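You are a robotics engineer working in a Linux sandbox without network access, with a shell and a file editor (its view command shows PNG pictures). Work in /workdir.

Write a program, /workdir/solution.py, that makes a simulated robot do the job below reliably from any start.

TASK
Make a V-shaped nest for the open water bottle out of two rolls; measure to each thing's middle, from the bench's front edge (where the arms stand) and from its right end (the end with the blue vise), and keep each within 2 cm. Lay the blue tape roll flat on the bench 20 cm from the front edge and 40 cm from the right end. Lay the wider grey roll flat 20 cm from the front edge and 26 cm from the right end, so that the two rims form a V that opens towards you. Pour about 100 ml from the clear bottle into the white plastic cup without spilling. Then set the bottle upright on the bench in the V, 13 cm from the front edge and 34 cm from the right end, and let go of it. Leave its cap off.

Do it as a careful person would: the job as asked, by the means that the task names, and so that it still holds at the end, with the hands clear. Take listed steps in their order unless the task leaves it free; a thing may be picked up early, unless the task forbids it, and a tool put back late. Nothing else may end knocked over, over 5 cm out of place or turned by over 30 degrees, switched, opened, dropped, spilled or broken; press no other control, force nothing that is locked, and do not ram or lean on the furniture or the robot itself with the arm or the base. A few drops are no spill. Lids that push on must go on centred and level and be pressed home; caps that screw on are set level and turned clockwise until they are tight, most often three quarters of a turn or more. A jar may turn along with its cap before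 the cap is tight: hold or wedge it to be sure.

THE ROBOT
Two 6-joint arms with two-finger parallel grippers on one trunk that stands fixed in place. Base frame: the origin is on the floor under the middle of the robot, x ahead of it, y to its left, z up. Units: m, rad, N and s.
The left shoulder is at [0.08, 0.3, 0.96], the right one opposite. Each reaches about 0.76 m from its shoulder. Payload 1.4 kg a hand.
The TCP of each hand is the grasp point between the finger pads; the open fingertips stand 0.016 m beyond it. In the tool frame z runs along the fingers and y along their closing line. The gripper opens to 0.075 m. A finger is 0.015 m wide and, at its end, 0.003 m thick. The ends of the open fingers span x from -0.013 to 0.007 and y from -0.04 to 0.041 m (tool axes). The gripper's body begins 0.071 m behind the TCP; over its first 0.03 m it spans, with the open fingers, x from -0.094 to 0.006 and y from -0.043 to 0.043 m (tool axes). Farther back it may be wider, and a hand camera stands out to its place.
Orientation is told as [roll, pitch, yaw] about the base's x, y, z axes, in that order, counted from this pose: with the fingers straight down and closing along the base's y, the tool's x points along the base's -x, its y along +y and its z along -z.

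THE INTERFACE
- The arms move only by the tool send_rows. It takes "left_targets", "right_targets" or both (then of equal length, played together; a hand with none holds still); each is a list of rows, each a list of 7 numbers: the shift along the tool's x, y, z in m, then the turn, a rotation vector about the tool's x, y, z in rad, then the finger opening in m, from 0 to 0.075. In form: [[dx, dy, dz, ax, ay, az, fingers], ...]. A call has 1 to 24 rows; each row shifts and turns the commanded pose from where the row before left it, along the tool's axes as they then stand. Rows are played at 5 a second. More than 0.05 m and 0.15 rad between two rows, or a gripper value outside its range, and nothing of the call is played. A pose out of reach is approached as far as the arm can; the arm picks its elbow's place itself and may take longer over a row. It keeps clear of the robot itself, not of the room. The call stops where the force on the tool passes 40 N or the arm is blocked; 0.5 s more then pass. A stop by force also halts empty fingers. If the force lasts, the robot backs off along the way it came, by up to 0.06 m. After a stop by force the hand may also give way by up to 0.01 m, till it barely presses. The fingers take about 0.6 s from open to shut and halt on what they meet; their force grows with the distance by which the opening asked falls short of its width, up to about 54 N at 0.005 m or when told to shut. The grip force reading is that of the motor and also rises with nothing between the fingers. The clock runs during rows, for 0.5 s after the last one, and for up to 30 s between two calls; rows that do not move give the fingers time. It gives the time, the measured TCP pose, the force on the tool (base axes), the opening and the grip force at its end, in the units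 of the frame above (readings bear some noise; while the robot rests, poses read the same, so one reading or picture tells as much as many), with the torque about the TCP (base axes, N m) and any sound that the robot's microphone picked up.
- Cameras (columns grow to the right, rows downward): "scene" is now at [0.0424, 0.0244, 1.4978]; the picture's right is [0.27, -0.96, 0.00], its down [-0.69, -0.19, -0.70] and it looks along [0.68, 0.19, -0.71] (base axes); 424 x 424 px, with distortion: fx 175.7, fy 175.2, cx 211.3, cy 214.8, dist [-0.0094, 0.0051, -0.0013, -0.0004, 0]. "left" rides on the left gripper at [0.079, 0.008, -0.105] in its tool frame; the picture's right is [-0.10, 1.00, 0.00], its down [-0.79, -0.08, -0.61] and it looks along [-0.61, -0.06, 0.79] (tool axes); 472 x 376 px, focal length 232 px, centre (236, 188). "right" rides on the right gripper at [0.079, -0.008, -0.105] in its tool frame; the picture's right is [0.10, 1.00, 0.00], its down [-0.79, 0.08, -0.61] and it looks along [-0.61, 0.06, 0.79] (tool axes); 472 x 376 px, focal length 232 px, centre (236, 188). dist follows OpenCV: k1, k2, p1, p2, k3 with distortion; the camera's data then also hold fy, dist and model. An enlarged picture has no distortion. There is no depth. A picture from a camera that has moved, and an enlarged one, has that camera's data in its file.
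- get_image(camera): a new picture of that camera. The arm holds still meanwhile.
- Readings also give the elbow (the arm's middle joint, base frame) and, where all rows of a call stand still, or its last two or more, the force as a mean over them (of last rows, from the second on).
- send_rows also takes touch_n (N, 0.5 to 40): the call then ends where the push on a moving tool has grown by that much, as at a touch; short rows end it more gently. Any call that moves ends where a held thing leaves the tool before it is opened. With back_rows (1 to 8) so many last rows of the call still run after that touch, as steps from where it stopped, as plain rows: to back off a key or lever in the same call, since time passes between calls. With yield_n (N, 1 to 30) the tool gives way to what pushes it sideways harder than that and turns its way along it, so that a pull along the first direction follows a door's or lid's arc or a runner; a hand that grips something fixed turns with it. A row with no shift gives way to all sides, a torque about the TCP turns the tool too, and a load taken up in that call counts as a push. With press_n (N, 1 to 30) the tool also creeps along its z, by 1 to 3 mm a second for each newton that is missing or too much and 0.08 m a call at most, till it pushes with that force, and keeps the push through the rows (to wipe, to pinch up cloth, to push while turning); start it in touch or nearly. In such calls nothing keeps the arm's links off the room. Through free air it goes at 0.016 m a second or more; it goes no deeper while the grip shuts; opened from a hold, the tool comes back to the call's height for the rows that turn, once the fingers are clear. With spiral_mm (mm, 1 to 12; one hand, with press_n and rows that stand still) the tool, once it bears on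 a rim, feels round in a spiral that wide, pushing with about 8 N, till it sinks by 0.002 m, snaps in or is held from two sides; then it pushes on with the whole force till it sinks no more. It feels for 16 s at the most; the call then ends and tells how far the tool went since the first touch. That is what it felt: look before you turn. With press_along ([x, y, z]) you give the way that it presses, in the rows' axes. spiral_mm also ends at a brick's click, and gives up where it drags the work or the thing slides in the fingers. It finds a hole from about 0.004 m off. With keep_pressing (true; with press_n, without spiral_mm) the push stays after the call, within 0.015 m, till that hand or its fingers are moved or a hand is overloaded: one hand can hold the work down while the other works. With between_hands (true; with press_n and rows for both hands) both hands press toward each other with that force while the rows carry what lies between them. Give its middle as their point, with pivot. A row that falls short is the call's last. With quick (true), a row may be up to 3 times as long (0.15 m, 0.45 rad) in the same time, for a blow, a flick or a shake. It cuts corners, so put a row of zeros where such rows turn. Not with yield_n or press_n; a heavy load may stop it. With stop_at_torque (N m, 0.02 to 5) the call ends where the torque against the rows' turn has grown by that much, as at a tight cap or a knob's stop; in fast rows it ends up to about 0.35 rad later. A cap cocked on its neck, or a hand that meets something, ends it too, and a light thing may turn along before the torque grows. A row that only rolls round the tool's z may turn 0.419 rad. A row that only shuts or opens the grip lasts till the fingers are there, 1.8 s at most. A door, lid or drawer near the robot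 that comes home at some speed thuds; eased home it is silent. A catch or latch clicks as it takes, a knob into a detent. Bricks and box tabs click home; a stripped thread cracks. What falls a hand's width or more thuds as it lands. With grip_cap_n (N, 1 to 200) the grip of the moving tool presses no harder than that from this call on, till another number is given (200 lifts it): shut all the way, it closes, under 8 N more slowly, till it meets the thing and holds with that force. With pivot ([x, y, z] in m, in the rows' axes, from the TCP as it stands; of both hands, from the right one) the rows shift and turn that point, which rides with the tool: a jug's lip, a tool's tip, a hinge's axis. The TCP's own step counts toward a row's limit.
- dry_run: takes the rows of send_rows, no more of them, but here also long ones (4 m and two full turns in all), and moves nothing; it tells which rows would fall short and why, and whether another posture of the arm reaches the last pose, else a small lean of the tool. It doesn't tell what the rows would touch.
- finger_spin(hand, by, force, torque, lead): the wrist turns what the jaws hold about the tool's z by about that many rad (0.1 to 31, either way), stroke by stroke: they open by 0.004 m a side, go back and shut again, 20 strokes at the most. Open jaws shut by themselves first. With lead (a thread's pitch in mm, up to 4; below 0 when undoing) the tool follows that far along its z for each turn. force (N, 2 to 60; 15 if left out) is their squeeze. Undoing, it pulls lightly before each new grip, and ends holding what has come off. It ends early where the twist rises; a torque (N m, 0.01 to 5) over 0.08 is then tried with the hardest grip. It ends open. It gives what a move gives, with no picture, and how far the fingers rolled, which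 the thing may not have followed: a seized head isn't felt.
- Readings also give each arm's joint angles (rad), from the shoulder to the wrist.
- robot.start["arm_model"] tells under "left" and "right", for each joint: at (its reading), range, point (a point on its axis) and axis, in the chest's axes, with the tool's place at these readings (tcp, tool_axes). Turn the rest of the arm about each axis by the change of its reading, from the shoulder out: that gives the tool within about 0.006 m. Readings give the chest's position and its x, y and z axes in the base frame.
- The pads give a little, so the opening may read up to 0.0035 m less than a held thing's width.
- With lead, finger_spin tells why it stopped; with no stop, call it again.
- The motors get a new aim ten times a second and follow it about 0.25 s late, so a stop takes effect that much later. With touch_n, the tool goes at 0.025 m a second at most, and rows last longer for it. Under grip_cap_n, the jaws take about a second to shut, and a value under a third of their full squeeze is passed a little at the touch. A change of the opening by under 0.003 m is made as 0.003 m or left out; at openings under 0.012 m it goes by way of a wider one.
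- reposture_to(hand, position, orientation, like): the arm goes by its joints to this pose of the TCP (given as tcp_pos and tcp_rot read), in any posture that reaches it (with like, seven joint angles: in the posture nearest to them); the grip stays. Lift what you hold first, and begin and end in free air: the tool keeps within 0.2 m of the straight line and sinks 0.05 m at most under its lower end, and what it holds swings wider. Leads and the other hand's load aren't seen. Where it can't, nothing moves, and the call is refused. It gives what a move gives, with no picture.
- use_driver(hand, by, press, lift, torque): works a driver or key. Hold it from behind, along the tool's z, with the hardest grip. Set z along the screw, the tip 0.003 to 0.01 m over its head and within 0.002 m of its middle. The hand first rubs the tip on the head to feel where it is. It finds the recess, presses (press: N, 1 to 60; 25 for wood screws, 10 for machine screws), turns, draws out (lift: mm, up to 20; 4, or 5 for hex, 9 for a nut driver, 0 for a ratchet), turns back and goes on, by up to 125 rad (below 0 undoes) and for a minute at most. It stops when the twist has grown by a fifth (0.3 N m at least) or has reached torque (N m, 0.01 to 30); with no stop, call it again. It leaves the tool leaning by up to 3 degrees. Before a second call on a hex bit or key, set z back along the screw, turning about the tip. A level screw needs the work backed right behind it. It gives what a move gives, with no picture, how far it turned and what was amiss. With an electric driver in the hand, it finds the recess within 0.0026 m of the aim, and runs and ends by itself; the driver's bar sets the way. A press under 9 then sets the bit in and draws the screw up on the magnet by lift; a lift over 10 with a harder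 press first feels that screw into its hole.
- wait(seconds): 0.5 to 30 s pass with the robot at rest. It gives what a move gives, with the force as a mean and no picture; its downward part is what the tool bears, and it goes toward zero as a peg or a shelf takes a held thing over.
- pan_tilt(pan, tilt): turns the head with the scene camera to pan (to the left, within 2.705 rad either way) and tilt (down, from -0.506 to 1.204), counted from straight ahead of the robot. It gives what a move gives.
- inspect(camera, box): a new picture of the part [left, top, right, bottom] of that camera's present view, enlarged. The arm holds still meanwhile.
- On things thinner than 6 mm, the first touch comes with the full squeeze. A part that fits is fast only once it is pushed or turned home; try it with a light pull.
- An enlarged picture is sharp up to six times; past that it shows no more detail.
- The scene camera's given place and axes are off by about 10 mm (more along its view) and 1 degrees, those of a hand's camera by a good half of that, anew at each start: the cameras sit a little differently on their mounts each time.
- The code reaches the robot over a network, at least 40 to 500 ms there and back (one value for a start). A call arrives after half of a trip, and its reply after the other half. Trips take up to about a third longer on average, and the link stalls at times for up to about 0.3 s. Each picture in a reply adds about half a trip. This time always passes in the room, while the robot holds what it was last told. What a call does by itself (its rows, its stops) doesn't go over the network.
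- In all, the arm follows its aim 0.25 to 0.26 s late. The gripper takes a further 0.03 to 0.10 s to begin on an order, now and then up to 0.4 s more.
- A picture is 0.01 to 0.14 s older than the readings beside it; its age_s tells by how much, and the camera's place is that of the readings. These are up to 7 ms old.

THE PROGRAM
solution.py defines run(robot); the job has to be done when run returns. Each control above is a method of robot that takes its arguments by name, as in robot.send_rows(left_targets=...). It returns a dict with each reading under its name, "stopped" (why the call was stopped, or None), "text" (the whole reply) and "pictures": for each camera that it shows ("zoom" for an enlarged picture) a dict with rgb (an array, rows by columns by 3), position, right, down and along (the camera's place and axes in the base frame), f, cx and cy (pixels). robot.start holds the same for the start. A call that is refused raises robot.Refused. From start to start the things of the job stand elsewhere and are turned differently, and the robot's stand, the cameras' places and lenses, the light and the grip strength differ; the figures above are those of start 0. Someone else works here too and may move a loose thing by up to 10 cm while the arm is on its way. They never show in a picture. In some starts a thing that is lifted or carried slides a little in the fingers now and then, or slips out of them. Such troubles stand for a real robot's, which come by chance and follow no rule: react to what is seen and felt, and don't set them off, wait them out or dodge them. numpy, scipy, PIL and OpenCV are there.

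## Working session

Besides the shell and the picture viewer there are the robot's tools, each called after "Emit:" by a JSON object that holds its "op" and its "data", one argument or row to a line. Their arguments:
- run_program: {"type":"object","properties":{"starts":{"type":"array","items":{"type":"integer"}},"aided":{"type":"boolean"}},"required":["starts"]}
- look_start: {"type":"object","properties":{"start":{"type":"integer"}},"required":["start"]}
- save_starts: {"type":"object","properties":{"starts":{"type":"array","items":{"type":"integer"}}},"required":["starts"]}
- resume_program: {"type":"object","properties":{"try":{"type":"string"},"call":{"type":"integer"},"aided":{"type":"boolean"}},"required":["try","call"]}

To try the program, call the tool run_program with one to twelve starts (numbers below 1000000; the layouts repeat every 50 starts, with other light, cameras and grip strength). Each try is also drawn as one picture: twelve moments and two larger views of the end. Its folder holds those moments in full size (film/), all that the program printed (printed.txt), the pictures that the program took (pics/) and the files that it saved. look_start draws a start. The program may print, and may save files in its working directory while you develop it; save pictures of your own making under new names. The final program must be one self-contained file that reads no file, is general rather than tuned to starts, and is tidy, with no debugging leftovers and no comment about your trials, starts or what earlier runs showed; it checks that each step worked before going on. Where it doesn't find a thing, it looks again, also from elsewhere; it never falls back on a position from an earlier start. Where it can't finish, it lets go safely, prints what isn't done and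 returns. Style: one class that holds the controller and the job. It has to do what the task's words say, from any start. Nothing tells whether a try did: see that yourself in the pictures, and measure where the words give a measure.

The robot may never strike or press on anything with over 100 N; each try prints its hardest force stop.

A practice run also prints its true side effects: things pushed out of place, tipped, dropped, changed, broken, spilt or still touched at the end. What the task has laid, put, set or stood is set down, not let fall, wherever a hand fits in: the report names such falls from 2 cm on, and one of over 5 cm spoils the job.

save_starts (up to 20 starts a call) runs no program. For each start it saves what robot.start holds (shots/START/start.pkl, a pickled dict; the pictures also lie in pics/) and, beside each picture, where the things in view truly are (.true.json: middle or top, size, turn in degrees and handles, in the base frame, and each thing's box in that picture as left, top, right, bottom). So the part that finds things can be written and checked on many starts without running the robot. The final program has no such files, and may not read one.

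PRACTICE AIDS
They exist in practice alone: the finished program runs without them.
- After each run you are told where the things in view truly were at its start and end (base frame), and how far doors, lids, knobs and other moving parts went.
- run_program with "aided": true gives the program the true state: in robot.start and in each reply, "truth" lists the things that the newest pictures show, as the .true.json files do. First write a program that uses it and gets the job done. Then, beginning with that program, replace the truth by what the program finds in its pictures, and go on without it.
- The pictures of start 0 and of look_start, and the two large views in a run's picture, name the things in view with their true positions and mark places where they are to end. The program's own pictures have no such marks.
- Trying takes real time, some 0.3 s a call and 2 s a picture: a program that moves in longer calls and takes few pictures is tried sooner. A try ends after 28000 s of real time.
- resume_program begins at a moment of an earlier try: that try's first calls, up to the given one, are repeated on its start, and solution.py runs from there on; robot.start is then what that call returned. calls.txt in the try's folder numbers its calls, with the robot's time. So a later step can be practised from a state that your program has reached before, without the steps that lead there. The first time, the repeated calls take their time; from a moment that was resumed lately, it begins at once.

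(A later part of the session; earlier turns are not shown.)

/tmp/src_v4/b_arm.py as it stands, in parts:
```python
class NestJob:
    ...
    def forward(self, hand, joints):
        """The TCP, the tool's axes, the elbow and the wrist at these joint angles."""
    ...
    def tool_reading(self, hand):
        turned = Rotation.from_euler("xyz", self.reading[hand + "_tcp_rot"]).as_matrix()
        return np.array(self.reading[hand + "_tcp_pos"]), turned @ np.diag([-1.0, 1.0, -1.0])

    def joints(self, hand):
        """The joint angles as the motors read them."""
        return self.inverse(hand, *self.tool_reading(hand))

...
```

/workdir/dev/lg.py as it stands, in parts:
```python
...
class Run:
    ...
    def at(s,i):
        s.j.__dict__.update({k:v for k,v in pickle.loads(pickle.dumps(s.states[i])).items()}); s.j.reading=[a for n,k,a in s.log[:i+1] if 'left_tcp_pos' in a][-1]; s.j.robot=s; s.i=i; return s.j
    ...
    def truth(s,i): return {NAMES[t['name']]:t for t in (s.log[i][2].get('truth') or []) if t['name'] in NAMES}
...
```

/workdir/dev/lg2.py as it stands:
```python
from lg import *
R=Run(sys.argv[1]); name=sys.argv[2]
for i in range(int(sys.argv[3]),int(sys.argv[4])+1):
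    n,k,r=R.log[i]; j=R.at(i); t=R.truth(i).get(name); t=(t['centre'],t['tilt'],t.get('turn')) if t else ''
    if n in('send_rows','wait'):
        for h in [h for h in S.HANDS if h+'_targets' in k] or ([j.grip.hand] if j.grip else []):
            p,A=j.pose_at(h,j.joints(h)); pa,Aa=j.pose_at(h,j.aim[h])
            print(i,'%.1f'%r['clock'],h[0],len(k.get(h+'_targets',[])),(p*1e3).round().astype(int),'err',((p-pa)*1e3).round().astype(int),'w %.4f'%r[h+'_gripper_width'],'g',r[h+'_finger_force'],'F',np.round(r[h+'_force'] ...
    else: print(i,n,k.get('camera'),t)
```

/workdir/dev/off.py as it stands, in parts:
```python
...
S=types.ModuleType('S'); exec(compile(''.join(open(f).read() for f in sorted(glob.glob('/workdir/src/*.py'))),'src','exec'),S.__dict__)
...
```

```bash
cd /workdir && export PYTHONPATH=dev:$PYTHONPATH; cat dev/lg.py | head -40; cat > dev/t42.py <<'EOF'
# set-downs: true height/tilt after each touch, and the shift on release
from lg import *
import glob,re
Z={'tape':.878,'grey':.871,'cup':.903,'bottle':.966}
for d in sorted(glob.glob('runs/%s_start*'%sys.argv[1])):
    s=d.split('start')[1]
    if len(sys.argv)>2 and s not in sys.argv[2:]: continue
    R=Run(sys.argv[1]+':'+s); out=[]; last=None
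    for l in open(d+'/notes.txt'):
        w=l.split(); i=int(w[0])
        if w[1] in('MOVE','POUR'): name='bottle' if w[1]=='POUR' else w[2]; out=['%s %4d %-6s %s'%(s,i,name,' '.join(w[2:5] if w[1]=='POUR' else w[3:5])[:22])]; last=None
        if w[1]=='touch':
            t=R.truth(i+1).get(name) if R.log[i+1][0]=='get_image' else None
            if t: last=np.array(t['centre']); out.append('(d%d l%.0f z%+.0f t%d)'%(float(w[2])*1e3,eval(w[3])[2],(t['centre'][2]-Z[name])*1e3,t['tilt']))
        if w[1]=='places' and last is not None:
            for k in range(i,0,-1):
                t=R.truth(k).get(name) if R.log[k][0]=='get_image' else None
                if t: break
            print(' '.join(out),'rel',((np.array(t['centre'])-last)[:2]*1e3).round().astype(int)); last=None
EOF
python dev/t42.py 018 208 209 211 230 240 301 302 312 313 317 322
```

```text
from off import *
import sys
NAMES={"painter's tape roll":'tape','edge banding roll':'grey','water bottle':'bottle','empty mixing cup':'cup'}
class Run:
    def __init__(s,run):
        s.dir=run if '/' in run else glob.glob('/workdir/runs/%s_start%s'%tuple(run.split(':')))[0]
        s.log,s.notes=pickle.load(open(s.dir+'/log.pkl','rb')); s.states,d=pickle.load(open(s.dir+'/state.pkl','rb'))
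        s.j=S.NestJob.__new__(S.NestJob); s.j.__dict__=d; s.start=s.log[0][2]
    def at(s,i):
        s.j.__dict__.update({k:v for k,v in pickle.loads(pickle.dumps(s.states[i])).items()}); s.j.reading=[a for n,k,a in s.log[:i+1] if 'left_tcp_pos' in a][-1]; s.j.robot=s; s.i=i; return s.j
    def get_image(s,camera): return s.log[s.i][2]
    def inspect(s,camera,box): s.i+=1; return s.log[s.i][2]
    def view(s,i):
        j=s.at(i); S.note=lambda *a:None; v=j.located_view(s.log[i][1]['camera']); v.rgb=s.log[i][2]['pictures'][v.hand]['rgb']; return j,v
    def truth(s,i): return {NAMES[t['name']]:t for t in (s.log[i][2].get('truth') or []) if t['name'] in NAMES}
    def pic(s,i): return np.ascontiguousarray(list(s.log[i][2]['pictures'].values())[0]['rgb'][::-1,::-1])
    def show(s,a,b):
        for i in range(a,min(b+1,len(s.log))):
            n,k,r=s.log[i]; j=s.at(i)
            if n in('send_rows','wait'):
                hs=[h for h in S.HANDS if h+'_targets' in k] or ([j.grip.hand] if j.grip else [])
                for h in hs:
                    p,A=j.pose_at(h,j.joints(h)); pa,Aa=j.pose_at(h,j.aim[h])
                    print(i,'%.1f'%r['clock'],h[0],len(k.get(h+'_targets',[])),'tcp',(np.append(j.measures(p[:2])-[.004,0],p[2]-.86)*1e3).round().astype(int),'err',((p-pa)*1e3).round(1),np.degrees(j.joints(h)-j.aim[h]).round(1),'w %.4f'%r[h+'_gripper_width'],'F',r[h+'_force'],r['stopped'] or '',r.get('sound') or '')
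            else: print(i,n,k.get('camera'),{n:(t['centre'],t['tilt']) for n,t in s.truth(i).items()})
if __name__=='__main__': Run(sys.argv[1]).show(int(sys.argv[2]),int(sys.argv[3]))
208   23 bottle left [0.0,80.0] (d3 l4 z+1 t0) rel [0 0]
208   86 tape   left [-12.0,48.0] (d3 l4 z+1 t1) rel [0 0]
208  150 grey   right [-12.0,40.0] (d3 l8 z+4 t3) rel [0 0]
208  204 bottle left [24.0,80.0] 1 (d6 l5 z+1 t0) rel [1 1]
209   23 bottle left [0.0,80.0] (d3 l2 z+1 t1) rel [ 1 -1]
209   78 cup    left [0.0,45.0] (d3 l9 z+0 t1) (d3 l3 z+0 t1) rel [ 0 -1]
209  147 tape   left [-12.0,53.0] (d3 l7 z+1 t1) (d3 l3 z+0 t0) rel [0 0]
209  214 cup    right [0.0,45.0] (d3 l5 z+1 t0) rel [0 0]
209  266 grey   right [-12.0,47.0] (d3 l13 z+8 t7) (d3 l5 z+8 t7) (d3 l5 z+9 t7) rel [0 0]
209  343 bottle left [0.0,80.0] 1 (d3 l7 z+1 t1) rel [2 0]
209  480 cup    left [0.0,52.0] (d3 l3 z+4 t1) rel [-4  2]
211   23 cup    left [0.0,52.0] (d3 l2 z+1 t3) (d3 l3 z+1 t2) rel [1 1]
211   99 tape   left [-12.0,53.0] (d3 l4 z+0 t0) rel [0 0]
211  153 grey   right [0.0,40.0] (d3 l4 z+0 t0) (d3 l3 z+0 t0) (d3 l3 z+1 t0) (d3 l5 z+2 t0) (d6 l3 z+0 t0) rel [0 0]
211  247 cup    left [0.0,52.0] (d3 l2 z+0 t1) (d3 l3 z+0 t1) rel [0 0]
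211  310 bottle left [0.0,80.0] 1 (d3 l2 z+0 t0) (d3 l3 z+1 t0) rel [0 0]
230   62 bottle left [12.0,73.0] (d6 l4 z+1 t0) rel [0 0]
230  118 cup    left [0.0,76.0] (d3 l3 z+1 t2) (d3 l5 z+1 t3) (d3 l9 z+7 t3) (d3 l6 z+10 t3) (d3 l4 z+11 t3) rel [15 -4]
230  207 tape   left [0.0,48.0] (d3 l5 z+1 t1) (d3 l3 z+1 t1) (d3 l2 z+0 t1) (d3 l3 z+1 t1) (d6 l5 z+1 t1) rel [1 0]
230  306 grey   right [-12.0,47.0] (d3 l7 z+3 t3) (d3 l3 z+3 t3) (d3 l3 z+3 t2) rel [0 0]
230  472 bottle left [12.0,73.0] 1 (d3 l5 z+1 t1) (d3 l2 z+1 t1) rel [0 2]
240   23 bottle left [0.0,80.0] (d3 l3 z+1 t1) rel [-1 -1]
240  107 cup    left [0.0,45.0] (d3 l4 z+1 t2) rel [0 1]
240  170 tape   left [-12.0,57.0] (d3 l5 z+1 t1) rel [0 0]
240  231 grey   right [-12.0,40.0] (d3 l5 z+1 t1) rel [0 0]
240  288 cup    left [0.0,45.0] (d3 l3 z+1 t2) (d3 l3 z+1 t1) rel [ 0 -1]
240  354 bottle left [0.0,80.0] 1 (d3 l3 z+1 t1) rel [-1  2]
301   70 bottle left [0.0,73.0] (d3 l4 z+1 t1) rel [-1 -1]
301  153 tape   left [0.0,48.0] (d3 l12 z+8 t8) (d3 l3 z+7 t7) rel [1 0]
301  233 tape   left [0.0,48.0] (d3 l4 z+0 t0) rel [0 0]
301  335 grey   right [0.0,40.0] (d3 l11 z+0 t0) (d3 l5 z+0 t0) rel [0 1]
301  401 bottle left [0.0,80.0] 1 (d3 l5 z+1 t1) (d3 l4 z+1 t1) rel [0 3]
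302   23 bottle left [36.0,80.0] (d3 l8 z+1 t2) (d3 l3 z+1 t1) (d3 l2 z+1 t0) rel [0 1]
302   96 tape   left [-24.0,48.0] (d3 l7 z+2 t0) (d6 l4 z+0 t0) rel [0 0]
302  176 grey   right [0.0,32.0] (d3 l4 z+0 t0) rel [0 0]
302  230 bottle left [12.0,80.0] 1 (d3 l6 z+1 t1) (d3 l3 z+1 t1) rel [1 0]
312   23 bottle left [0.0,80.0] (d6 l4 z+1 t0) rel [0 0]
312   88 cup    left [0.0,70.0] (d3 l4 z+1 t2) rel [0 2]
312  139 tape   left [-12.0,53.0] (d3 l5 z+1 t1) (d3 l4 z+1 t1) (d3 l2 z+1 t1) rel [0 0]
312  218 grey   right [-12.0,47.0] (d3 l5 z+0 t0) rel [-1  0]
312  276 bottle left [0.0,80.0] 1 (d3 l5 z+1 t1) (d3 l4 z+1 t1) (d3 l3 z+1 t1) rel [0 2]
313   23 cup    left [36.0,58.0] (d3 l6 z+2 t5) (d3 l4 z+2 t4) rel [0 1]
313   86 bottle left [0.0,66.0] (d3 l3 z+1 t1) rel [ 0 -2]
313  145 tape   left [0.0,42.0] (d3 l6 z+0 t0) (d3 l4 z+2 t1) rel [0 0]
313  215 grey   right [-12.0,32.0] (d3 l4 z+0 t0) (d3 l4 z+1 t0) rel [0 0]
313  276 bottle left [24.0,80.0] 1 (d3 l6 z+1 t1) (d3 l3 z+1 t0) rel [1 0]
317   23 cup    left [12.0,58.0] (d3 l3 z+0 t1) rel [0 2]
317  170 bottle left [-12.0,73.0] (d3 l8 z+1 t2) rel [ 4 -1]
317  230 tape   left [-24.0,53.0] (d3 l12 z+7 t7) (d3 l5 z+7 t7) (d3 l3 z+7 t7) rel [ 0 -2]
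317  318 tape   left [0.0,57.0] (d3 l5 z+2 t0) rel [-1  0]
317  374 grey   right [-12.0,47.0] (d3 l4 z+0 t0) rel [0 0]
317  541 bottle left [-12.0,80.0] 1 (d3 l13 z+1 t2) (d3 l4 z+1 t1) (d3 l2 z+1 t0) rel [0 0]
322   52 bottle left [0.0,73.0] (d3 l4 z+1 t1) rel [0 1]
322  115 cup    left [0.0,45.0] (d3 l4 z+2 t3) rel [3 0]
322  177 tape   left [0.0,42.0] (d3 l5 z+1 t1) (d3 l4 z+1 t1) rel [0 0]
322  249 grey   right [0.0,47.0] (d3 l5 z+0 t0) (d3 l3 z+0 t0) rel [0 0]
322  312 cup    left [0.0,45.0] (d3 l4 z+0 t1) (d3 l3 z+0 t1) rel [0 0]
322  376 bottle left [0.0,80.0] 1 (d6 l4 z+1 t0) (d3 l3 z+1 t0) rel [0 0]
```

```bash
cd /workdir && export PYTHONPATH=dev:$PYTHONPATH; python dev/lg2.py 018:230 cup 136 179 | cut -c1-120; echo; python dev/lg2.py 018:317 bottle 506 526 | cut -c1-170
```

```text
136 257.2 l 4 [690   8 977] err [ 1  0 14] w 0.0400 g 0.0 F [2 0 1]  
137 258.7 l 4 [688   9 953] err [0 1 6] w 0.0400 g 0.0 F [-3  3  2]  
138 259.8 l 2 [688   7 949] err [ 0 -1  2] w 0.0400 g 0.1 F [0 0 2]  
139 get_image left ([0.711, 0.041, 0.903], 0, None)
140 263.9 l 6 [696   8 945] err [ 0  0 -2] w 0.0059 g 20.1 F [-3  1  0]  
141 get_image left ([0.712, 0.042, 0.903], 0, None)
142 266.1 l 6 [697   9 952] err [ 0  0 -7] w 0.0059 g 20.2 F [ 9 -4 -1]  
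143 267.1 l 2 [697   8 960] err [ 0 -1  1] w 0.0059 g 19.2 F [ 6 -3  0]  
144 get_image left ([0.713, 0.041, 0.916], 0, None)
145 get_image right ([0.713, 0.041, 0.916], 0, None)
146 269.5 l 5 [722  22 965] err [-1 -1  5] w 0.0059 g 19.8 F [-7  2 -1]  
147 270.9 l 4 [738  30 964] err [1 0 5] w 0.0059 g 19.7 F [-8  3 -1]  
148 get_image left ([0.752, 0.061, 0.921], 1, None)
149 272.4 l 3 [738  30 959] err [1 0 5] w 0.0059 g 19.8 F [ 1 -1  2]  
150 273.5 l 2 [737  30 953] err [ 0  0 -1] w 0.0059 g 19.8 F [-1  0  1]  
151 275.0 l 4 [737  30 945] err [0 0 0] w 0.0059 g 19.9 F [-1  0  2]  
152 276.4 l 4 [738  30 945] err [1 0 3] w 0.0059 g 20.2 F [-6  2  0]  
153 get_image right ([0.753, 0.061, 0.904], 2, None)
154 inspect right ([0.753, 0.061, 0.904], 2, None)
155 278.7 l 4 [736  31 953] err [-1  0 -3] w 0.0059 g 19.7 F [-4  2 -2]  
156 280.5 l 3 [736  31 948] err [ 2 -1 -6] w 0.0048 g 16.7 F [ 6 -4 -1]  
157 281.6 l 2 [734  32 948] err [-1  0 -7] w 0.0048 g 15.9 F [-1  0 -2]  
158 282.7 l 2 [733  33 948] err [-2  1 -6] w 0.0048 g 16.1 F [-1 -1 -3]  
159 283.7 l 2 [733  32 949] err [-2  1 -6] w 0.0048 g 16.6 F [-1  0 -2]  
160 284.8 l 2 [733  32 952] err [-1  1 -3] w 0.0048 g 16.3 F [ 0  0 -3]  
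161 286.2 l 4 [736  32 954] err [1 0 9] w 0.0048 g 15.8 F [ 3 -2  1]  
162 287.7 l 4 [735  33 948] err [0 1 5] w 0.0048 g 15.8 F [ 2 -1  0]  
163 get_image right ([0.754, 0.064, 0.904], 3, None)
164 inspect right ([0.754, 0.064, 0.904], 3, None)
165 290.1 l 4 [735  33 963] err [1 1 5] w 0.0048 g 16.1 F [ 0 -1 -3]  
166 291.3 l 3 [733  29 960] err [1 0 3] w 0.0048 g 16.3 F [ 6 -2  0]  
167 292.6 l 2 [731  29 955] err [ 0  0 -2] w 0.0048 g 15.8 F [-2  1 -2]  
168 293.6 l 2 [731  30 956] err [ 0  1 -1] w 0.0048 g 15.8 F [ 1  1 -2]  
169 295.1 l 4 [732  29 956] err [0 0 8] w 0.0048 g 15.3 F [ 2 -1  0]  
170 296.6 l 4 [732  29 954] err [0 0 9] w 0.0048 g 14.8 F [2 0 0]  
171 get_image right ([0.752, 0.063, 0.91], 3, None)
172 inspect right ([0.752, 0.063, 0.91], 3, None)
173 298.9 l 4 [731  28 971] err [ 0 -1  7] w 0.0046 g 15.6 F [-7  4 -2]  
174 300.1 l 3 [725  21 965] err [ 0 -1  2] w 0.0046 g 15.1 F [ 7 -3  1]  
175 301.2 l 2 [725  21 965] err [ 0 -1  2] w 0.0046 g 15.8 F [10 -4 -2]  
176 302.3 l 2 [725  21 964] err [0 0 1] w 0.0046 g 15.6 F [ 7 -3  0]  
177 303.7 l 4 [725  21 960] err [ 0 -1  6] w 0.0046 g 15.3 F [1 0 0]  
178 305.2 l 4 [725  21 957] err [-1  0  6] w 0.0046 g 17.9 F [-3  2  0]  
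179 get_image right ([0.745, 0.055, 0.913], 3, None)

506 862.3 l 0 [ 710  282 1002] err [ 0  0 -3] w 0.0615 g 35.7 F [ 2  1 -6]  
507 inspect right ([0.707, 0.274, 0.999], 82, None)
508 865.0 l 0 [ 710  282 1002] err [ 0 -1 -3] w 0.0615 g 35.7 F [ 2  0 -6]  
509 inspect right ([0.707, 0.274, 1.0], 82, None)
510 867.6 l 0 [ 710  281 1002] err [ 0 -1 -2] w 0.0615 g 36.3 F [ 1  0 -6]  
511 inspect right ([0.707, 0.274, 1.0], 82, None)
512 870.3 l 0 [ 710  281 1003] err [ 0 -1 -2] w 0.0615 g 36.1 F [ 1  0 -6]  
513 inspect right ([0.707, 0.274, 1.001], 82, None)
514 872.5 l 2 [707 283 972] err [ -3   0 -35] w 0.0615 g 36.1 F [ 0 -1 -2] stopped in row 2 (left hand): the arm was blocked; the commanded pose  
515 874.8 l 8 [705 280 963] err [ -5  -2 -22] w 0.0615 g 36.3 F [ 4  0 -5]  
516 877.0 l 7 [703 281 966] err [ -7  -2 -19] w 0.0615 g 36.4 F [-5  0 -7]  
517 879.1 l 7 [704 282 972] err [ -7  -1 -12] w 0.0615 g 36.1 F [-3  0 -4]  
518 880.7 l 4 [705 283 972] err [-5  0 -5] w 0.0615 g 36.1 F [-6 -1 -3]  
519 884.1 l 13 [709 283 964] err [-2  0  4] w 0.0615 g 36.3 F [ 0 -1  0]  
520 885.3 l 2 [708 282 966] err [-1  0  1] w 0.0615 g 35.8 F [ 8  0 -2]  
521 887.5 l 6 [711 282 984] err [ 3 -1 20] w 0.0751 g 0.1 F [ 3  0 -1]  
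522 888.9 l 3 [695 285 990] err [ 3 -2 26] w 0.0751 g 0.1 F [5 0 0]  
523 890.2 l 3 [680 291 981] err [ 5  0 17] w 0.0751 g 0.1 F [ 5  0 -1]  
524 891.6 l 3 [663 295 978] err [ 4  0 14] w 0.0751 g 0.1 F [ 6  0 -1]  
525 892.8 l 2 [653 296 974] err [ 3  0 10] w 0.0751 g 0.1 F [ 5  0 -1]  
526 894.5 l 5 [ 626  302 1003] err [ 0 -1 13] w 0.0751 g 0.1 F [4 0 0]  
```

```bash
cd /workdir && export PYTHONPATH=dev:$PYTHONPATH; cat > dev/t43.py <<'EOF'
# gap between command and measured pose, blocked or not
from lg import *
import glob
from scipy.spatial.transform import Rotation
rows=[]
for d in sorted(glob.glob('runs/%s_start*'%sys.argv[1])):
    s=d.split('start')[1]; R=Run(sys.argv[1]+':'+s); j=R.j; prev=None
    for i,(n,k,r) in enumerate(R.log):
        if n=='send_rows':
            st=R.states[i]
            for h in S.HANDS:
                if h+'_targets' in k:
                    j.reading=r; pm,Am=j.tool_reading(h); pc,Ac=j.forward(h,st['command'][h])[:2]
                    q=j.joints(h); gap=st['command'][h]-q
                    T=np.array(k[h+'_targets'])
                    if 'blocked' in (r['stopped'] or ''):
                        j.reading=prev; p0,A0=j.tool_reading(h); q0=j.joints(h)
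                        print('BLOCKED',s,i,h,'before: gap mm',((pc-p0)*1e3).round(),round(np.linalg.norm(pc-p0)*1e3),'rot',Rotation.from_matrix(Ac@A0.T).magnitude().round(3),(st['command'][h]-q0).round(3),'rows',(np.linalg.norm(T[:,:3],axis=1)*1e3).round(1),np.linalg.norm(T[:,3:6],axis=1).round(3)); print('   ',r['text'][:260].replace('\n',' '))
                    elif not r['stopped']: rows.append((np.linalg.norm(pc-pm)*1e3,Rotation.from_matrix(Ac@Am.T).magnitude(),np.abs(gap).max(),int(s),i,len(T)))
        if 'left_tcp_pos' in r: prev=r
rows=np.array(rows); np.set_printoptions(suppress=True,precision=3)
for c in range(3): print(rows[np.argsort(-rows[:,c])[:8]])
EOF
python dev/t43.py 018
```

```text
Traceback (most recent call last):
  File "/workdir/dev/t43.py", line 18, in <module>
    print('BLOCKED',s,i,h,'before: gap mm',((pc-p0)*1e3).round(),round(np.linalg.norm(pc-p0)*1e3),'rot',Rotation.from_matrix(Ac@A0.T).magnitude().round(3),(st['command'][h]-q0).round(3),'rows',(np.linalg.norm(T[:,:3],axis=1)*1e3).round(1),np.linalg.norm(T[:,3:6],axis=1).round(3)); print('   ',r['text'][:260].replace('\n',' '))
                                                                                                        ^^^^^^^^^^^^^^^^^^^^^^^^^^^^^^^^^^^^^^^^^^^^^^^
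AttributeError: 'float' object has no attribute 'round'
```

```bash
cd /workdir && export PYTHONPATH=dev:$PYTHONPATH; sed -i 's/Rotation.from_matrix(Ac@A0.T).magnitude().round(3)/round(Rotation.from_matrix(Ac@A0.T).magnitude(),3)/' dev/t43.py; python dev/t43.py 018
```

```text
BLOCKED 230 450 left before: gap mm [ 6.  2. 71.] 71 rot 0.173 [ 0.002 -0.067 -0.037 -0.068 -0.003  0.007] rows [7.4 0. ] [0.011 0.   ]
    clock: 686.9 left_tcp_pos: [0.656, 0.3063, 0.9818] left_tcp_rot: [-0.075, -1.433, -0.124] left_force: [-1.0, 1.5, -0.6] left_ft_torque: [0.03, 0.05, -0.03] left_gripper_width: 0.0616 left_finger_force: 35.9 left_joint angles: [-0.087, 0.525, 0.0, 1.826, -0.637
BLOCKED 301 48 right before: gap mm [ 8.  7. 91.] 92 rot 0.225 [-0.002 -0.059 -0.055 -0.111 -0.004  0.005] rows [6.2 0. ] [0.019 0.   ]
    clock: 97.3 left_tcp_pos: [0.4063, 0.1273, 1.1993] left_tcp_rot: [0.709, -0.738, -1.615] left_force: [-0.2, -0.1, -0.9] left_ft_torque: [-0.02, -0.01, 0.02] left_gripper_width: 0.0 left_finger_force: 36.5 left_joint angles: [0.449, -0.086, 0.0, 1.3, 0.969, 1.3
BLOCKED 317 514 left before: gap mm [-4. -4. 74.] 74 rot 0.199 [-0.006 -0.049 -0.031 -0.114 -0.001  0.054] rows [5.3 0. ] [0.021 0.   ]
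    clock: 872.5 left_tcp_pos: [0.7042, 0.2716, 0.9849] left_tcp_rot: [1.464, 0.019, -1.653] left_force: [0.5, -1.3, -1.7] left_ft_torque: [-0.05, -0.04, -0.01] left_gripper_width: 0.0615 left_finger_force: 36.1 left_joint angles: [0.124, 0.745, 0.0, 1.676, -0.745
[[ 137.711    1.136    1.13   317.      25.      24.   ]
 [ 118.685    1.41     1.389  312.     278.      24.   ]
 [  85.94     0.206    0.096  301.      47.       2.   ]
 [  80.25     0.186    0.078  301.      46.       2.   ]
 [  72.633    0.166    0.067  301.      45.       6.   ]
 [  71.21     0.197    0.109  301.     436.       7.   ]
 [  70.351    0.169    0.065  200.    1629.       7.   ]
 [  70.213    0.165    0.084  312.     342.       2.   ]]
[[118.685   1.41    1.389 312.    278.     24.   ]
 [137.711   1.136   1.13  317.     25.     24.   ]
 [ 35.001   0.636   0.523 313.     88.     24.   ]
 [ 40.467   0.508   0.484 317.    123.     24.   ]
 [ 66.493   0.214   0.136 317.    149.     13.   ]
 [ 85.94    0.206   0.096 301.     47.      2.   ]
 [ 62.627   0.2     0.13  301.     97.      2.   ]
 [ 62.905   0.199   0.127 301.     96.      2.   ]]
[[118.685   1.41    1.389 312.    278.     24.   ]
 [137.711   1.136   1.13  317.     25.     24.   ]
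 [ 35.001   0.636   0.523 313.     88.     24.   ]
 [ 40.467   0.508   0.484 317.    123.     24.   ]
 [ 27.056   0.112   0.246 317.    530.     14.   ]
 [ 40.14    0.103   0.219 317.    110.     24.   ]
 [ 16.839   0.105   0.153 317.    529.      8.   ]
 [  8.97    0.031   0.137 301.    138.      9.   ]]
```

```bash
cd /workdir && export PYTHONPATH=dev:$PYTHONPATH; cat > dev/t44.py <<'EOF'
from lg import *
import glob
from scipy.spatial.transform import Rotation
rows=[]
for d in sorted(sum([glob.glob('runs/%s_start*'%a) for a in sys.argv[1:]],[])):
    s=d.split('start')[1]
    try: R=Run(d)
    except Exception as e: continue
    j=R.j; prev=None
    for i,(n,k,r) in enumerate(R.log):
        if n=='send_rows' and i>1:
            st=R.states[i]
            for h in S.HANDS:
                if h+'_targets' in k and len(k[h+'_targets'])<24:
                    j.reading=r; pm,Am=j.tool_reading(h); pc,Ac=j.forward(h,st['command'][h])[:2]
                    T=np.array(k[h+'_targets']); j.reading=prev; p0,A0=j.tool_reading(h)
                    b='blocked' in (r['stopped'] or '')
                    g=np.linalg.norm(pc-(p0 if b else pm))*1e3; a=Rotation.from_matrix(Ac@(A0 if b else Am).T).magnitude()
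                    if (g>62 or b) and (b or not r['stopped']): rows.append((int(d[5:8]),int(s),i,g,a,len(T),np.linalg.norm(T[:,:3],axis=1).sum()*1e3,np.linalg.norm(T[:,3:6],axis=1).sum(),np.linalg.norm(pm-p0)*1e3,r['clock']-prev['clock'],b))
        if 'left_tcp_pos' in r: prev=r
rows=np.array(rows); np.set_printoptions(suppress=True,precision=2,linewidth=150)
print('run start call gap rot nrows shift turn moved dt blocked'); r2=rows[(rows[:,5]<=3)|(rows[:,-1]>0)]; print(r2[np.argsort(-r2[:,3])][:45]); print(len(rows))
EOF
python dev/t44.py 018 013 012
```

```text
run start call gap rot nrows shift turn moved dt blocked
[[  18.    301.     48.     92.05    0.23    2.      6.17    0.02    5.76    1.6     1.  ]
 [  18.    301.     47.     85.94    0.21    2.      7.83    0.02    2.28    1.1     0.  ]
 [  13.    225.    479.     80.64    0.18    2.      4.35    0.03    3.34    2.      0.  ]
 [  18.    301.     46.     80.25    0.19    2.      8.4     0.01    1.37    1.1     0.  ]
 [  13.    225.    476.     80.18    0.18    3.      8.37    0.04    6.36    2.2     0.  ]
 [  13.    230.    125.     79.59    0.2     2.      7.      0.02    6.51    1.6     0.  ]
 [  13.    230.    124.     79.13    0.19    2.      8.18    0.01    1.54    1.1     0.  ]
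 [  13.    225.    473.     78.42    0.18    3.     13.74    0.05    6.79    2.2     0.  ]
 [  13.    225.    486.     77.42    0.17    2.      0.92    0.01    1.9     2.      0.  ]
 [  18.    317.    514.     74.21    0.2     2.      5.27    0.02   30.87    2.2     1.  ]
 [  12.      8.    265.     71.86    0.19    2.      3.48    0.01    1.46    1.3     0.  ]
 [  13.    225.    470.     71.53    0.18    2.     13.01    0.04    3.21    2.      0.  ]
 [  18.    230.    450.     71.49    0.17    2.      7.41    0.01    4.5     1.5     1.  ]
 [  18.    312.    342.     70.21    0.17    2.      8.86    0.03    5.12    2.2     0.  ]
 [  18.    317.    505.     70.1     0.19    2.      8.4     0.04    5.41    1.6     0.  ]
 [  12.      8.    264.     69.79    0.18    2.      7.46    0.01    5.2     1.2     0.  ]
 [  18.    312.    345.     69.41    0.16    2.      5.93    0.04    6.26    2.1     0.  ]
 [  18.    200.   1663.     68.99    0.17    2.      7.22    0.03    4.21    1.5     0.  ]
 [  13.    211.    660.     67.65    0.18    3.     10.55    0.04    4.71    2.      0.  ]
 [  18.    317.    502.     67.45    0.19    2.      7.3     0.04    2.51    1.7     0.  ]
 [  18.    317.    634.     67.42    0.18    2.      4.51    0.02    2.71    1.6     0.  ]
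 [  18.    240.    373.     67.2     0.18    2.      8.66    0.01    7.05    1.      0.  ]
 [  12.     25.     95.     67.03    0.21    2.      2.88    0.01    2.76    1.2     0.  ]
 [  18.    312.    339.     67.02    0.16    2.      9.91    0.04    5.1     2.1     0.  ]
 [  18.    317.    637.     67.02    0.17    2.      3.73    0.02    3.74    1.6     0.  ]
 [  12.     25.     94.     66.83    0.2     2.      6.01    0.02    3.87    1.1     0.  ]
 [  18.    317.    640.     66.74    0.17    2.      2.32    0.02    2.52    1.6     0.  ]
 [  18.    200.   1660.     66.32    0.16    2.      6.86    0.04    3.1     1.6     0.  ]
 [  18.    200.   1666.     66.3     0.17    2.      6.65    0.04    8.7     1.6     0.  ]
 [  18.    317.    631.     66.21    0.17    2.      5.05    0.02    2.81    1.6     0.  ]
 [  18.    312.    348.     65.88    0.16    2.      1.58    0.03    4.1     2.      0.  ]
 [  13.    200.    493.     65.72    0.16    3.      6.31    0.04    3.23    1.7     0.  ]
 [  18.    301.    461.     65.6     0.19    2.     11.34    0.04    3.01    1.5     0.  ]
 [  13.    225.    188.     65.59    0.18    2.      4.96    0.01    3.17    1.4     0.  ]
 [  13.    211.    663.     65.42    0.17    3.      8.57    0.04   10.52    2.1     0.  ]
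 [  13.    225.    432.     65.07    0.18    2.      6.93    0.02    5.58    1.3     0.  ]
 [  12.     25.     93.     64.73    0.19    2.      7.68    0.02    2.07    1.      0.  ]
 [  13.    202.    311.     64.48    0.2     2.      3.41    0.02    1.79    1.      0.  ]
 [  18.    317.    647.     64.32    0.17    2.      1.93    0.02    2.7     1.6     0.  ]
 [  18.    200.   1604.     64.19    0.16    2.      6.25    0.01    7.29    1.1     0.  ]
 [  18.    317.    628.     64.17    0.17    2.      5.74    0.03    2.93    1.6     0.  ]
 [  18.    230.    406.     63.9     0.17    2.      7.5     0.01    8.08    1.2     0.  ]
 [  18.    322.    396.     63.12    0.18    2.      8.71    0.02    7.      1.3     0.  ]
 [  13.    200.    490.     63.06    0.16    3.      8.72    0.05    6.66    1.7     0.  ]
 [  18.    301.    468.     63.02    0.18    2.      8.59    0.02   10.45    1.5     0.  ]]
96
```

```bash
cd /workdir && export PYTHONPATH=dev:$PYTHONPATH; python dev/lg2.py 018:301 bottle 42 56 | cut -c1-130; echo;  python dev/lg2.py 018:230 bottle 444 455 | cut -c1-130; echo; python dev/lg2.py 018:317 bottle 139 154 | cut -c1-130; python - <<'EOF'
from lg import *
R=Run('018:317'); print(R.log[514][2]['text'][-900:]); print(R.log[505][2]['text'][-500:])
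EOF
```

```text
42 get_image right ([0.483, 0.231, 0.966], 0, None)
43 91.3 r 6 [487 235 963] err [ 0 -1  1] w 0.0638 g 33.4 F [-3 -3  1]  
44 get_image right ([0.483, 0.231, 0.967], 0, None)
45 93.5 r 6 [486 236 967] err [ -2  -1 -10] w 0.0638 g 33.8 F [ 1  1 -7]  
46 94.6 r 2 [486 234 968] err [-1 -2 -9] w 0.0638 g 33.7 F [ 0  1 -8]  
47 95.7 r 2 [485 235 970] err [-2 -1 -7] w 0.0638 g 33.3 F [-4 -4 -8]  
48 97.3 r 2 [485 233 964] err [ -2  -3 -13] w 0.0636 g 32.4 F [ 0 -1  0] stopped in row 2 (right hand): the arm was blocked; the c
49 98.8 r 4 [486 233 964] err [0 0 4] w 0.0637 g 32.7 F [-2 -1  2]  
50 99.9 r 2 [485 233 965] err [0 0 1] w 0.0637 g 33.0 F [0 1 0]  
51 102.0 r 6 [486 234 967] err [1 1 3] w 0.0746 g 0.0 F [0 1 0]  
52 103.3 r 3 [476 223 964] err [1 3 1] w 0.0746 g 0.1 F [ 7  9 -1]  
53 104.6 r 3 [465 208 965] err [1 2 1] w 0.0746 g 0.1 F [ 4  5 -1]  
54 105.9 r 3 [454 194 964] err [1 1 0] w 0.0746 g 0.1 F [3 4 0]  
55 107.0 r 2 [448 187 963] err [0 0 0] w 0.0746 g 0.0 F [ 3  4 -2]  
56 108.7 r 5 [433 167 990] err [0 0 2] w 0.0746 g 0.1 F [ 3  4 -2]  

444 679.0 l 4 [641 313 963] err [ 0 -1  1] w 0.0750 g 0.0 F [-4  0  1]  
445 680.5 l 4 [658 309 963] err [ 1 -2  1] w 0.0750 g 0.0 F [-5  0  0]  
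446 get_image left ([0.67, 0.307, 0.966], 0, None)
447 683.2 l 6 [668 313 962] err [ 1 -1  1] w 0.0616 g 35.6 F [-3  0  2]  
448 get_image left ([0.67, 0.307, 0.967], 0, None)
449 685.4 l 6 [667 313 967] err [ 0 -1 -9] w 0.0616 g 36.6 F [-1  0 -6]  
450 686.9 l 2 [664 314 964] err [ -3   0 -12] w 0.0616 g 35.9 F [-1  2 -1] stopped in row 2 (left hand): the arm was blocked; the 
451 688.6 l 5 [663 314 963] err [0 0 4] w 0.0616 g 36.1 F [-1  0  1]  
452 689.7 l 2 [663 314 964] err [0 0 1] w 0.0616 g 36.4 F [0 0 0]  
453 691.8 l 6 [664 314 966] err [1 0 3] w 0.0750 g 0.1 F [-1  0 -1]  
454 693.1 l 3 [648 317 963] err [2 0 0] w 0.0750 g 0.1 F [ 4 -1 -1]  
455 694.3 l 3 [630 321 964] err [0 1 1] w 0.0750 g 0.0 F [ 4  1 -2]  

139 get_image left ([0.511, 0.25, 0.966], 0, None)
140 277.3 l 4 [481 249 942] err [-2  0 -4] w 0.0751 g 0.1 F [-3  0  1]  
141 278.9 l 4 [501 252 948] err [0 1 2] w 0.0751 g 0.0 F [-5  0  2]  
142 get_image left ([0.511, 0.25, 0.966], 0, None)
143 282.1 l 6 [513 252 947] err [0 1 1] w 0.0636 g 35.8 F [-3  0 -1]  
144 get_image left ([0.511, 0.25, 0.967], 0, None)
145 285.0 l 6 [518 252 980] err [ 6  1 19] w 0.0629 g 35.9 F [ 0  0 -4]  
146 286.2 l 2 [517 251 979] err [ 5  0 18] w 0.0629 g 35.4 F [-2  1 -1]  
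147 287.4 l 2 [518 253 978] err [ 6  2 17] w 0.0629 g 35.3 F [-1 -1  1]  
148 288.5 l 2 [519 250 978] err [ 7 -1 17] w 0.0629 g 36.0 F [-3  1  3]  
149 292.0 l 13 [524 255 976] err [12  4 32] w 0.0619 g 34.9 F [-2  1  8]  
150 293.3 l 3 [526 258 978] err [1 3 3] w 0.0619 g 34.5 F [-2  1  0]  
151 295.3 l 6 [526 257 978] err [1 2 2] w 0.0748 g 0.0 F [-3  0  1]  
152 296.7 l 3 [509 255 975] err [ 1  3 -1] w 0.0748 g 0.0 F [ 4  0 -1]  
153 298.1 l 3 [491 251 977] err [1 0 1] w 0.0748 g 0.2 F [3 2 2]  
154 299.4 l 3 [472 249 972] err [-1  1 -4] w 0.0748 g 0.0 F [ 3 -1  0]  
clock: 872.5
left_tcp_pos: [0.7042, 0.2716, 0.9849]
left_tcp_rot: [1.464, 0.019, -1.653]
left_force: [0.5, -1.3, -1.7]
left_ft_torque: [-0.05, -0.04, -0.01]
left_gripper_width: 0.0615
left_finger_force: 36.1
left_joint angles: [0.124, 0.745, 0.0, 1.676, -0.745, 1.613, -1.585]
left_elbow: [0.2578, 0.2761, 1.154]
right_tcp_pos: [0.5343, 0.0108, 1.297]
right_tcp_rot: [-1.253, 0.384, 2.293]
right_force: [-0.1, 0.1, -0.3]
right_ft_torque: [0.03, 0.0, -0.02]
right_gripper_width: 0.0
right_finger_force: 10.8
right_joint angles: [0.672, 0.433, 0.0, 0.738, 0.695, 1.641, -1.951]
right_elbow: [0.162, -0.2188, 1.2]
left joints allow a turn about the tool's z of: [0.349, -3.665]
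chest position: [0.0002, 0.0, 0.9598]
chest axes: [[1.0, 0.0, -0.0001], [0.0, 1.0, 0.0], [0.0001, 0.0, 1.0]]
stops so far: 1
stopped in row 2 (left hand): the arm was blocked; the commanded pose is now the measured one
bow: [0.255, 0.2761, 1.1561]
right_tcp_pos: [0.5341, 0.011, 1.2971]
right_tcp_rot: [-1.253, 0.384, 2.293]
right_force: [0.0, -0.3, -0.7]
right_ft_torque: [-0.03, 0.02, 0.02]
right_gripper_width: 0.0
right_finger_force: 10.5
right_joint angles: [0.672, 0.433, 0.0, 0.738, 0.695, 1.639, -1.951]
right_elbow: [0.162, -0.2188, 1.2]
left joints allow a turn about the tool's z of: [0.349, -3.491]
chest position: [0.0002, 0.0, 0.9598]
chest axes: [[1.0, 0.0, -0.0001], [0.0, 1.0, 0.0], [0.0001, 0.0, 1.0]]
```

```bash
cd /workdir && export PYTHONPATH=dev:$PYTHONPATH; sed -e 's/g>62/g>35/' -e 's/^print(.run start.*/r2=rows[(rows[:,8]<1.5)]; print("run start call gap rot nrows shift turn moved dt blocked"); print(r2[np.argsort(-r2[:,3])][:25]); print(len(rows))/' dev/t44.py > dev/t45.py; python dev/t45.py 018 013 012; python - <<'EOF'
from lg import *
for run,a,b in(('018:317',486,514),):
    R=Run(run)
    for i in range(a,b+1):
        n,k,r=R.log[i]
        if n in('send_rows','wait'):
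            j=R.at(i); print(i,n[:4],r['clock'],np.degrees(j.joints('left')).round(2),'cmd-q',np.degrees(j.command['left']-j.joints('left')).round(2), np.round(np.array(k['left_targets'])[0,:6]*1e3,1) if n=='send_rows' else '')
EOF
```

```text
run start call gap rot nrows shift turn moved dt blocked
[[ 18.   301.    46.    80.25   0.19   2.     8.4    0.01   1.37   1.1    0.  ]
 [ 12.     8.   265.    71.86   0.19   2.     3.48   0.01   1.46   1.3    0.  ]
 [ 13.   225.   495.    70.01   0.15   7.     5.47   0.42   0.97   2.3    0.  ]
 [ 18.   301.   473.    61.8    0.18   2.     1.28   0.02   1.35   1.5    0.  ]
 [ 13.   225.   467.    61.73   0.15   3.     6.28   0.04   1.1    2.2    0.  ]
 [ 13.   225.   537.    60.83   0.14   2.     2.73   0.01   0.79   1.3    0.  ]
 [ 13.   225.   555.    59.44   0.14   2.     3.13   0.01   0.69   1.3    0.  ]
 [ 12.     8.    67.    58.81   0.16   2.     2.08   0.01   0.52   1.3    0.  ]
 [ 13.   225.   536.    58.75   0.14   2.     2.29   0.     1.33   1.3    0.  ]
 [ 18.   301.   553.    57.94   0.16   2.     1.63   0.     0.3    1.1    0.  ]
 [ 13.   225.   461.    57.57   0.15   3.     2.26   0.07   0.89   2.1    0.  ]
 [ 12.     8.    66.    56.84   0.15   2.     2.27   0.01   0.65   1.2    0.  ]
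 [ 18.   301.   552.    56.65   0.16   2.     2.38   0.     0.95   1.1    0.  ]
 [ 18.   317.   622.    56.55   0.16   2.     6.19   0.02   1.36   1.6    0.  ]
 [ 18.   312.   388.    56.51   0.13   7.     2.58   0.41   0.86   2.4    0.  ]
 [ 13.   225.   464.    56.48   0.14   3.     1.77   0.07   1.14   2.1    0.  ]
 [ 12.    14.    43.    56.47   0.15   2.     3.05   0.     0.57   1.1    0.  ]
 [ 18.   301.   551.    55.34   0.16   2.     2.42   0.01   0.17   1.1    0.  ]
 [ 12.     8.    65.    54.95   0.15   2.     2.1    0.     0.51   1.3    0.  ]
 [ 12.    14.    44.    54.41   0.15   2.     2.92   0.     1.     1.     0.  ]
 [ 13.   202.   415.    54.29   0.15   2.     0.81   0.     0.44   1.     0.  ]
 [ 12.     8.    68.    54.09   0.16   3.     5.18   0.     0.32   1.4    0.  ]
 [ 18.   301.   113.    54.03   0.17   2.     1.86   0.     0.62   1.1    0.  ]
 [ 13.   202.   435.    53.61   0.15   2.     2.8    0.     0.5    1.     0.  ]
 [ 13.   202.   413.    53.61   0.15   2.     3.4    0.01   0.54   1.     0.  ]]
1136
487 send 836.5 [ -6.46  42.13  95.45 -45.23   0.99  78.61] cmd-q [-0.54 -0.74 -1.15 -6.48  0.53  2.31] [-0.2 -0.7 -0.2 -5.7  3.2 37.2]
488 wait 838.8 [ -6.47  42.16  95.46 -45.26   1.    78.6 ] cmd-q [-0.52 -0.77 -1.16 -6.45  0.52  2.31] 
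490 send 840.4 [ -6.66  42.21  95.61 -45.84   1.42  81.12] cmd-q [-0.48 -0.64 -1.17 -6.62  0.39  2.02] [-0.8  1.7 -0.4 -7.8  1.4 38.5]
491 wait 842.7 [ -6.67  42.26  95.62 -45.91   1.43  81.12] cmd-q [-0.46 -0.69 -1.19 -6.55  0.38  2.02] 
493 send 844.4 [ -6.59  42.21  95.74 -46.48   1.18  82.86] cmd-q [-0.6  -1.05 -1.31 -6.32  0.72  2.09] [ -1.    7.3  -0.1 -13.3  -0.7  31. ]
494 wait 846.6 [ -6.63  42.24  95.74 -46.51   1.22  82.86] cmd-q [-0.56 -1.08 -1.31 -6.29  0.68  2.09] 
496 send 848.2 [ -6.75  42.23  95.65 -46.41   1.62  84.97] cmd-q [-0.61 -1.58 -1.36 -6.39  0.68  1.98] [ -1.3   8.   -0.  -11.4   3.4  34.1]
497 wait 850.5 [ -6.72  42.22  95.72 -46.47   1.48  84.98] cmd-q [-0.63 -1.57 -1.43 -6.33  0.83  1.97] 
499 send 852.1 [ -6.79  42.23  95.7  -46.73   1.73  86.64] cmd-q [-0.66 -2.12 -1.5  -6.29  0.75  2.21] [ -1.    9.   -0.  -14.9   0.7  32.3]
500 wait 854.4 [ -6.8   42.21  95.68 -46.7    1.74  86.64] cmd-q [-0.65 -2.1  -1.48 -6.32  0.74  2.21] 
502 send 856.1 [ -6.96  42.09  95.71 -46.6    2.12  88.87] cmd-q [-0.59 -2.34 -1.66 -6.54  0.54  2.13] [ -0.8   7.3   0.2 -11.1   1.3  36.8]
503 wait 858.4 [ -6.99  42.11  95.71 -46.75   2.14  88.87] cmd-q [-0.56 -2.36 -1.67 -6.4   0.51  2.13] 
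505 send 860.0 [ -7.07  41.96  95.61 -47.06   2.37  90.95] cmd-q [-0.48 -2.55 -1.76 -6.48  0.22  2.01] [ -0.1   8.4   0.4 -16.2  -0.5  33.5]
506 wait 862.3 [ -7.08  42.01  95.62 -47.24   2.38  90.96] cmd-q [-0.47 -2.59 -1.77 -6.3   0.21  2.  ] 
508 wait 865.0 [ -7.09  41.98  95.56 -47.16   2.39  90.96] cmd-q [-0.46 -2.57 -1.72 -6.38  0.2   2.  ] 
510 wait 867.6 [ -7.15  42.    95.55 -47.21   2.45  90.96] cmd-q [-0.4  -2.58 -1.7  -6.33  0.15  2.  ] 
512 wait 870.3 [ -7.15  41.95  95.53 -47.14   2.45  90.96] cmd-q [-0.4  -2.53 -1.68 -6.4   0.15  2.  ] 
514 send 872.5 [ -7.07  42.69  95.99 -42.55   2.46  90.83] cmd-q [ -0.41  -3.56  -2.25 -11.1   -0.1    3.22] [ 0.4  5.2  0.4 -8.9 -2.2 18.8]
```

```bash
cd /workdir && cat > solution.py <<'EOF'
def run(robot):
    def go(rows, tag):
        r = robot.send_rows(right_targets=[row+[0.0] for row in rows])
        print(tag, r['clock'], r['right_tcp_pos'][2], (r['stopped'] or '')[:50])
        return r['stopped']
    Z=[0.0]*6; T=[-0.0003,0,0,0,0,0]
    for tag,rows in (('1 zero',[Z]),('1 zero',[Z]),('1 tiny',[T]),('1 tiny',[T]),('1 3mm',[[-0.003,0,0,0,0,0]]),('1 5mm',[[-0.005,0,0,0,0,0]]),('2 zero',[Z,Z]),('4 zero',[Z]*4),('tiny zero',[T,Z]),('4 tiny',[T]*4),('5mm zero',[[-0.005,0,0,0,0,0],Z])):
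        if go(rows,tag): break
    else:
        r=robot.wait(seconds=0.5)
        go([[0.04,0,0,0,0,0],[0.04,0,0,0,0,0]],'down')
        r=robot.wait(seconds=0.5)
        robot.reposture_to(hand='right',position=r['right_tcp_pos'],orientation=r['right_tcp_rot'],like=r['right_joint angles'])
    for k in range(14):
        if go([[-0.005,0,0,0,0,0],Z],'up %d'%(5*k+5)): break
EOF
```

```text
(no output)
```

Emit:
{"op": "resume_program", "data": {
  "try": "018_start301",
  "call": 47,
  "aided": true
}}

```text
start 301: the program ran to its end; ended at 112 s after 15 calls; force stops 0; side effects: water bottle is still touched; picture: runs/019_start301/film.png
truly, at the start (base frame, m): painter's tape roll middle [0.612, 0.301, 0.878], turned -86.0 degrees; main bench top top [0.55, 0.35, 0.86], turned -90.0 degrees; edge banding roll middle [0.573, -0.222, 0.871], turned -88.0 degrees; water bottle middle [0.483, 0.231, 0.966], turned 22.0 degrees; empty mixing cup middle [0.635, 0.147, 0.903], turned -10.0 degrees; moisture meter middle [0.72, -0.257, 0.874], turned -90.0 degrees; oak flooring sample middle [0.55, 0.52, 0.871], turned -90.0 degrees; main bench middle drawer middle [0.601, 0.35, 0.719], slid to 0.0 (shut 0.0, open 0.36); main bench right drawer middle [0.601, -0.077, 0.719], slid to 0.0 (shut 0.0, open 0.36); lid middle [0.65, 0.41, 0.866], turned -90.0 degrees; oak filler block middle [0.74, 0.41, 0.88], turned -90.0 degrees
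truly, at the end (base frame, m): painter's tape roll middle [0.612, 0.301, 0.878], turned -86.0 degrees; main bench top top [0.55, 0.35, 0.86], turned -90.0 degrees; edge banding roll middle [0.573, -0.222, 0.871], turned -88.0 degrees; water bottle middle [0.48, 0.227, 0.968], turned 23.0 degrees; empty mixing cup middle [0.635, 0.147, 0.903], turned -10.0 degrees; lid middle [0.65, 0.41, 0.866], turned -90.0 degrees; main bench middle drawer middle [0.601, 0.35, 0.719], slid to 0.0 (shut 0.0, open 0.36); oak flooring sample middle [0.55, 0.52, 0.871], turned -90.0 degrees; oak filler block middle [0.74, 0.41, 0.88], turned -90.0 degrees; main bench right drawer middle [0.601, -0.077, 0.719], slid to 0.0 (shut 0.0, open 0.36); brass knob middle [0.84, 0.44, 0.875], turned -90.0 degrees; cedar offcut middle [0.875, 0.08, 0.872], turned -90.0 degrees; right cleat screw middle [0.74, 0.57, 0.913], slid to 0.0 (shut 0.0, open 0.02)
truly, parts that move: main bench middle drawer slides from 0 (shut) to 360 (open) mm: 0 at the start, 0 to 0 on the way, 0 at the end; main bench right drawer slides from 0 (shut) to 360 (open) mm: 0 at the start, 0 to 0 on the way, 0 at the end; right cleat screw slides from 0 (shut) to 20 (open) mm: 0 at the start, 0 to 0 on the way, 0 at the end
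1 zero 97.1 0.9686 stopped in row 1 (right hand): the arm was blocked
up 5 98.2 0.9688 
up 10 99.3 0.9687 
up 15 100.4 0.969 
up 20 101.5 0.9694 
up 25 102.6 0.9693 
up 30 103.7 0.9697 
up 35 104.8 0.9705 
up 40 105.9 0.971 
up 45 107.0 0.971 
up 50 107.9 0.971 
up 55 108.8 0.971 
up 60 109.7 0.971 
up 65 110.6 0.971 
up 70 111.5 0.971
```

```bash
cd /workdir && tail -18 runs/019_start301/calls.txt | cut -c1-220; cat > solution.py <<'EOF'
import numpy as np
def run(robot):
    def go(rows, tag):
        r = robot.send_rows(right_targets=[row+[0.0] for row in rows])
        t=r['text']; i=t.index('chest axes'); 
        print(tag, r['clock'], r['right_tcp_pos'][2], r['right_force'][2], t[i:].split('\n',1)[1][:230].replace('\n',' ') if '\n' in t[i:] else '')
        return r['stopped']
    Z=[0.0]*6; U=[-0.005,0,0,0,0,0]
    go([Z],'zero')
    for k in range(22):
        go([U,Z],'up %d'%(5*k+5))
EOF
```

```text
45 93.5 s send_rows
46 94.6 s send_rows
47 95.7 s send_rows
48 97.1 s send_rows
49 98.2 s send_rows
50 99.3 s send_rows
51 100.4 s send_rows
52 101.5 s send_rows
53 102.6 s send_rows
54 103.7 s send_rows
55 104.8 s send_rows
56 105.9 s send_rows
57 107.0 s send_rows
58 107.9 s send_rows
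59 108.8 s send_rows
60 109.7 s send_rows
61 110.6 s send_rows
62 111.5 s send_rows
```

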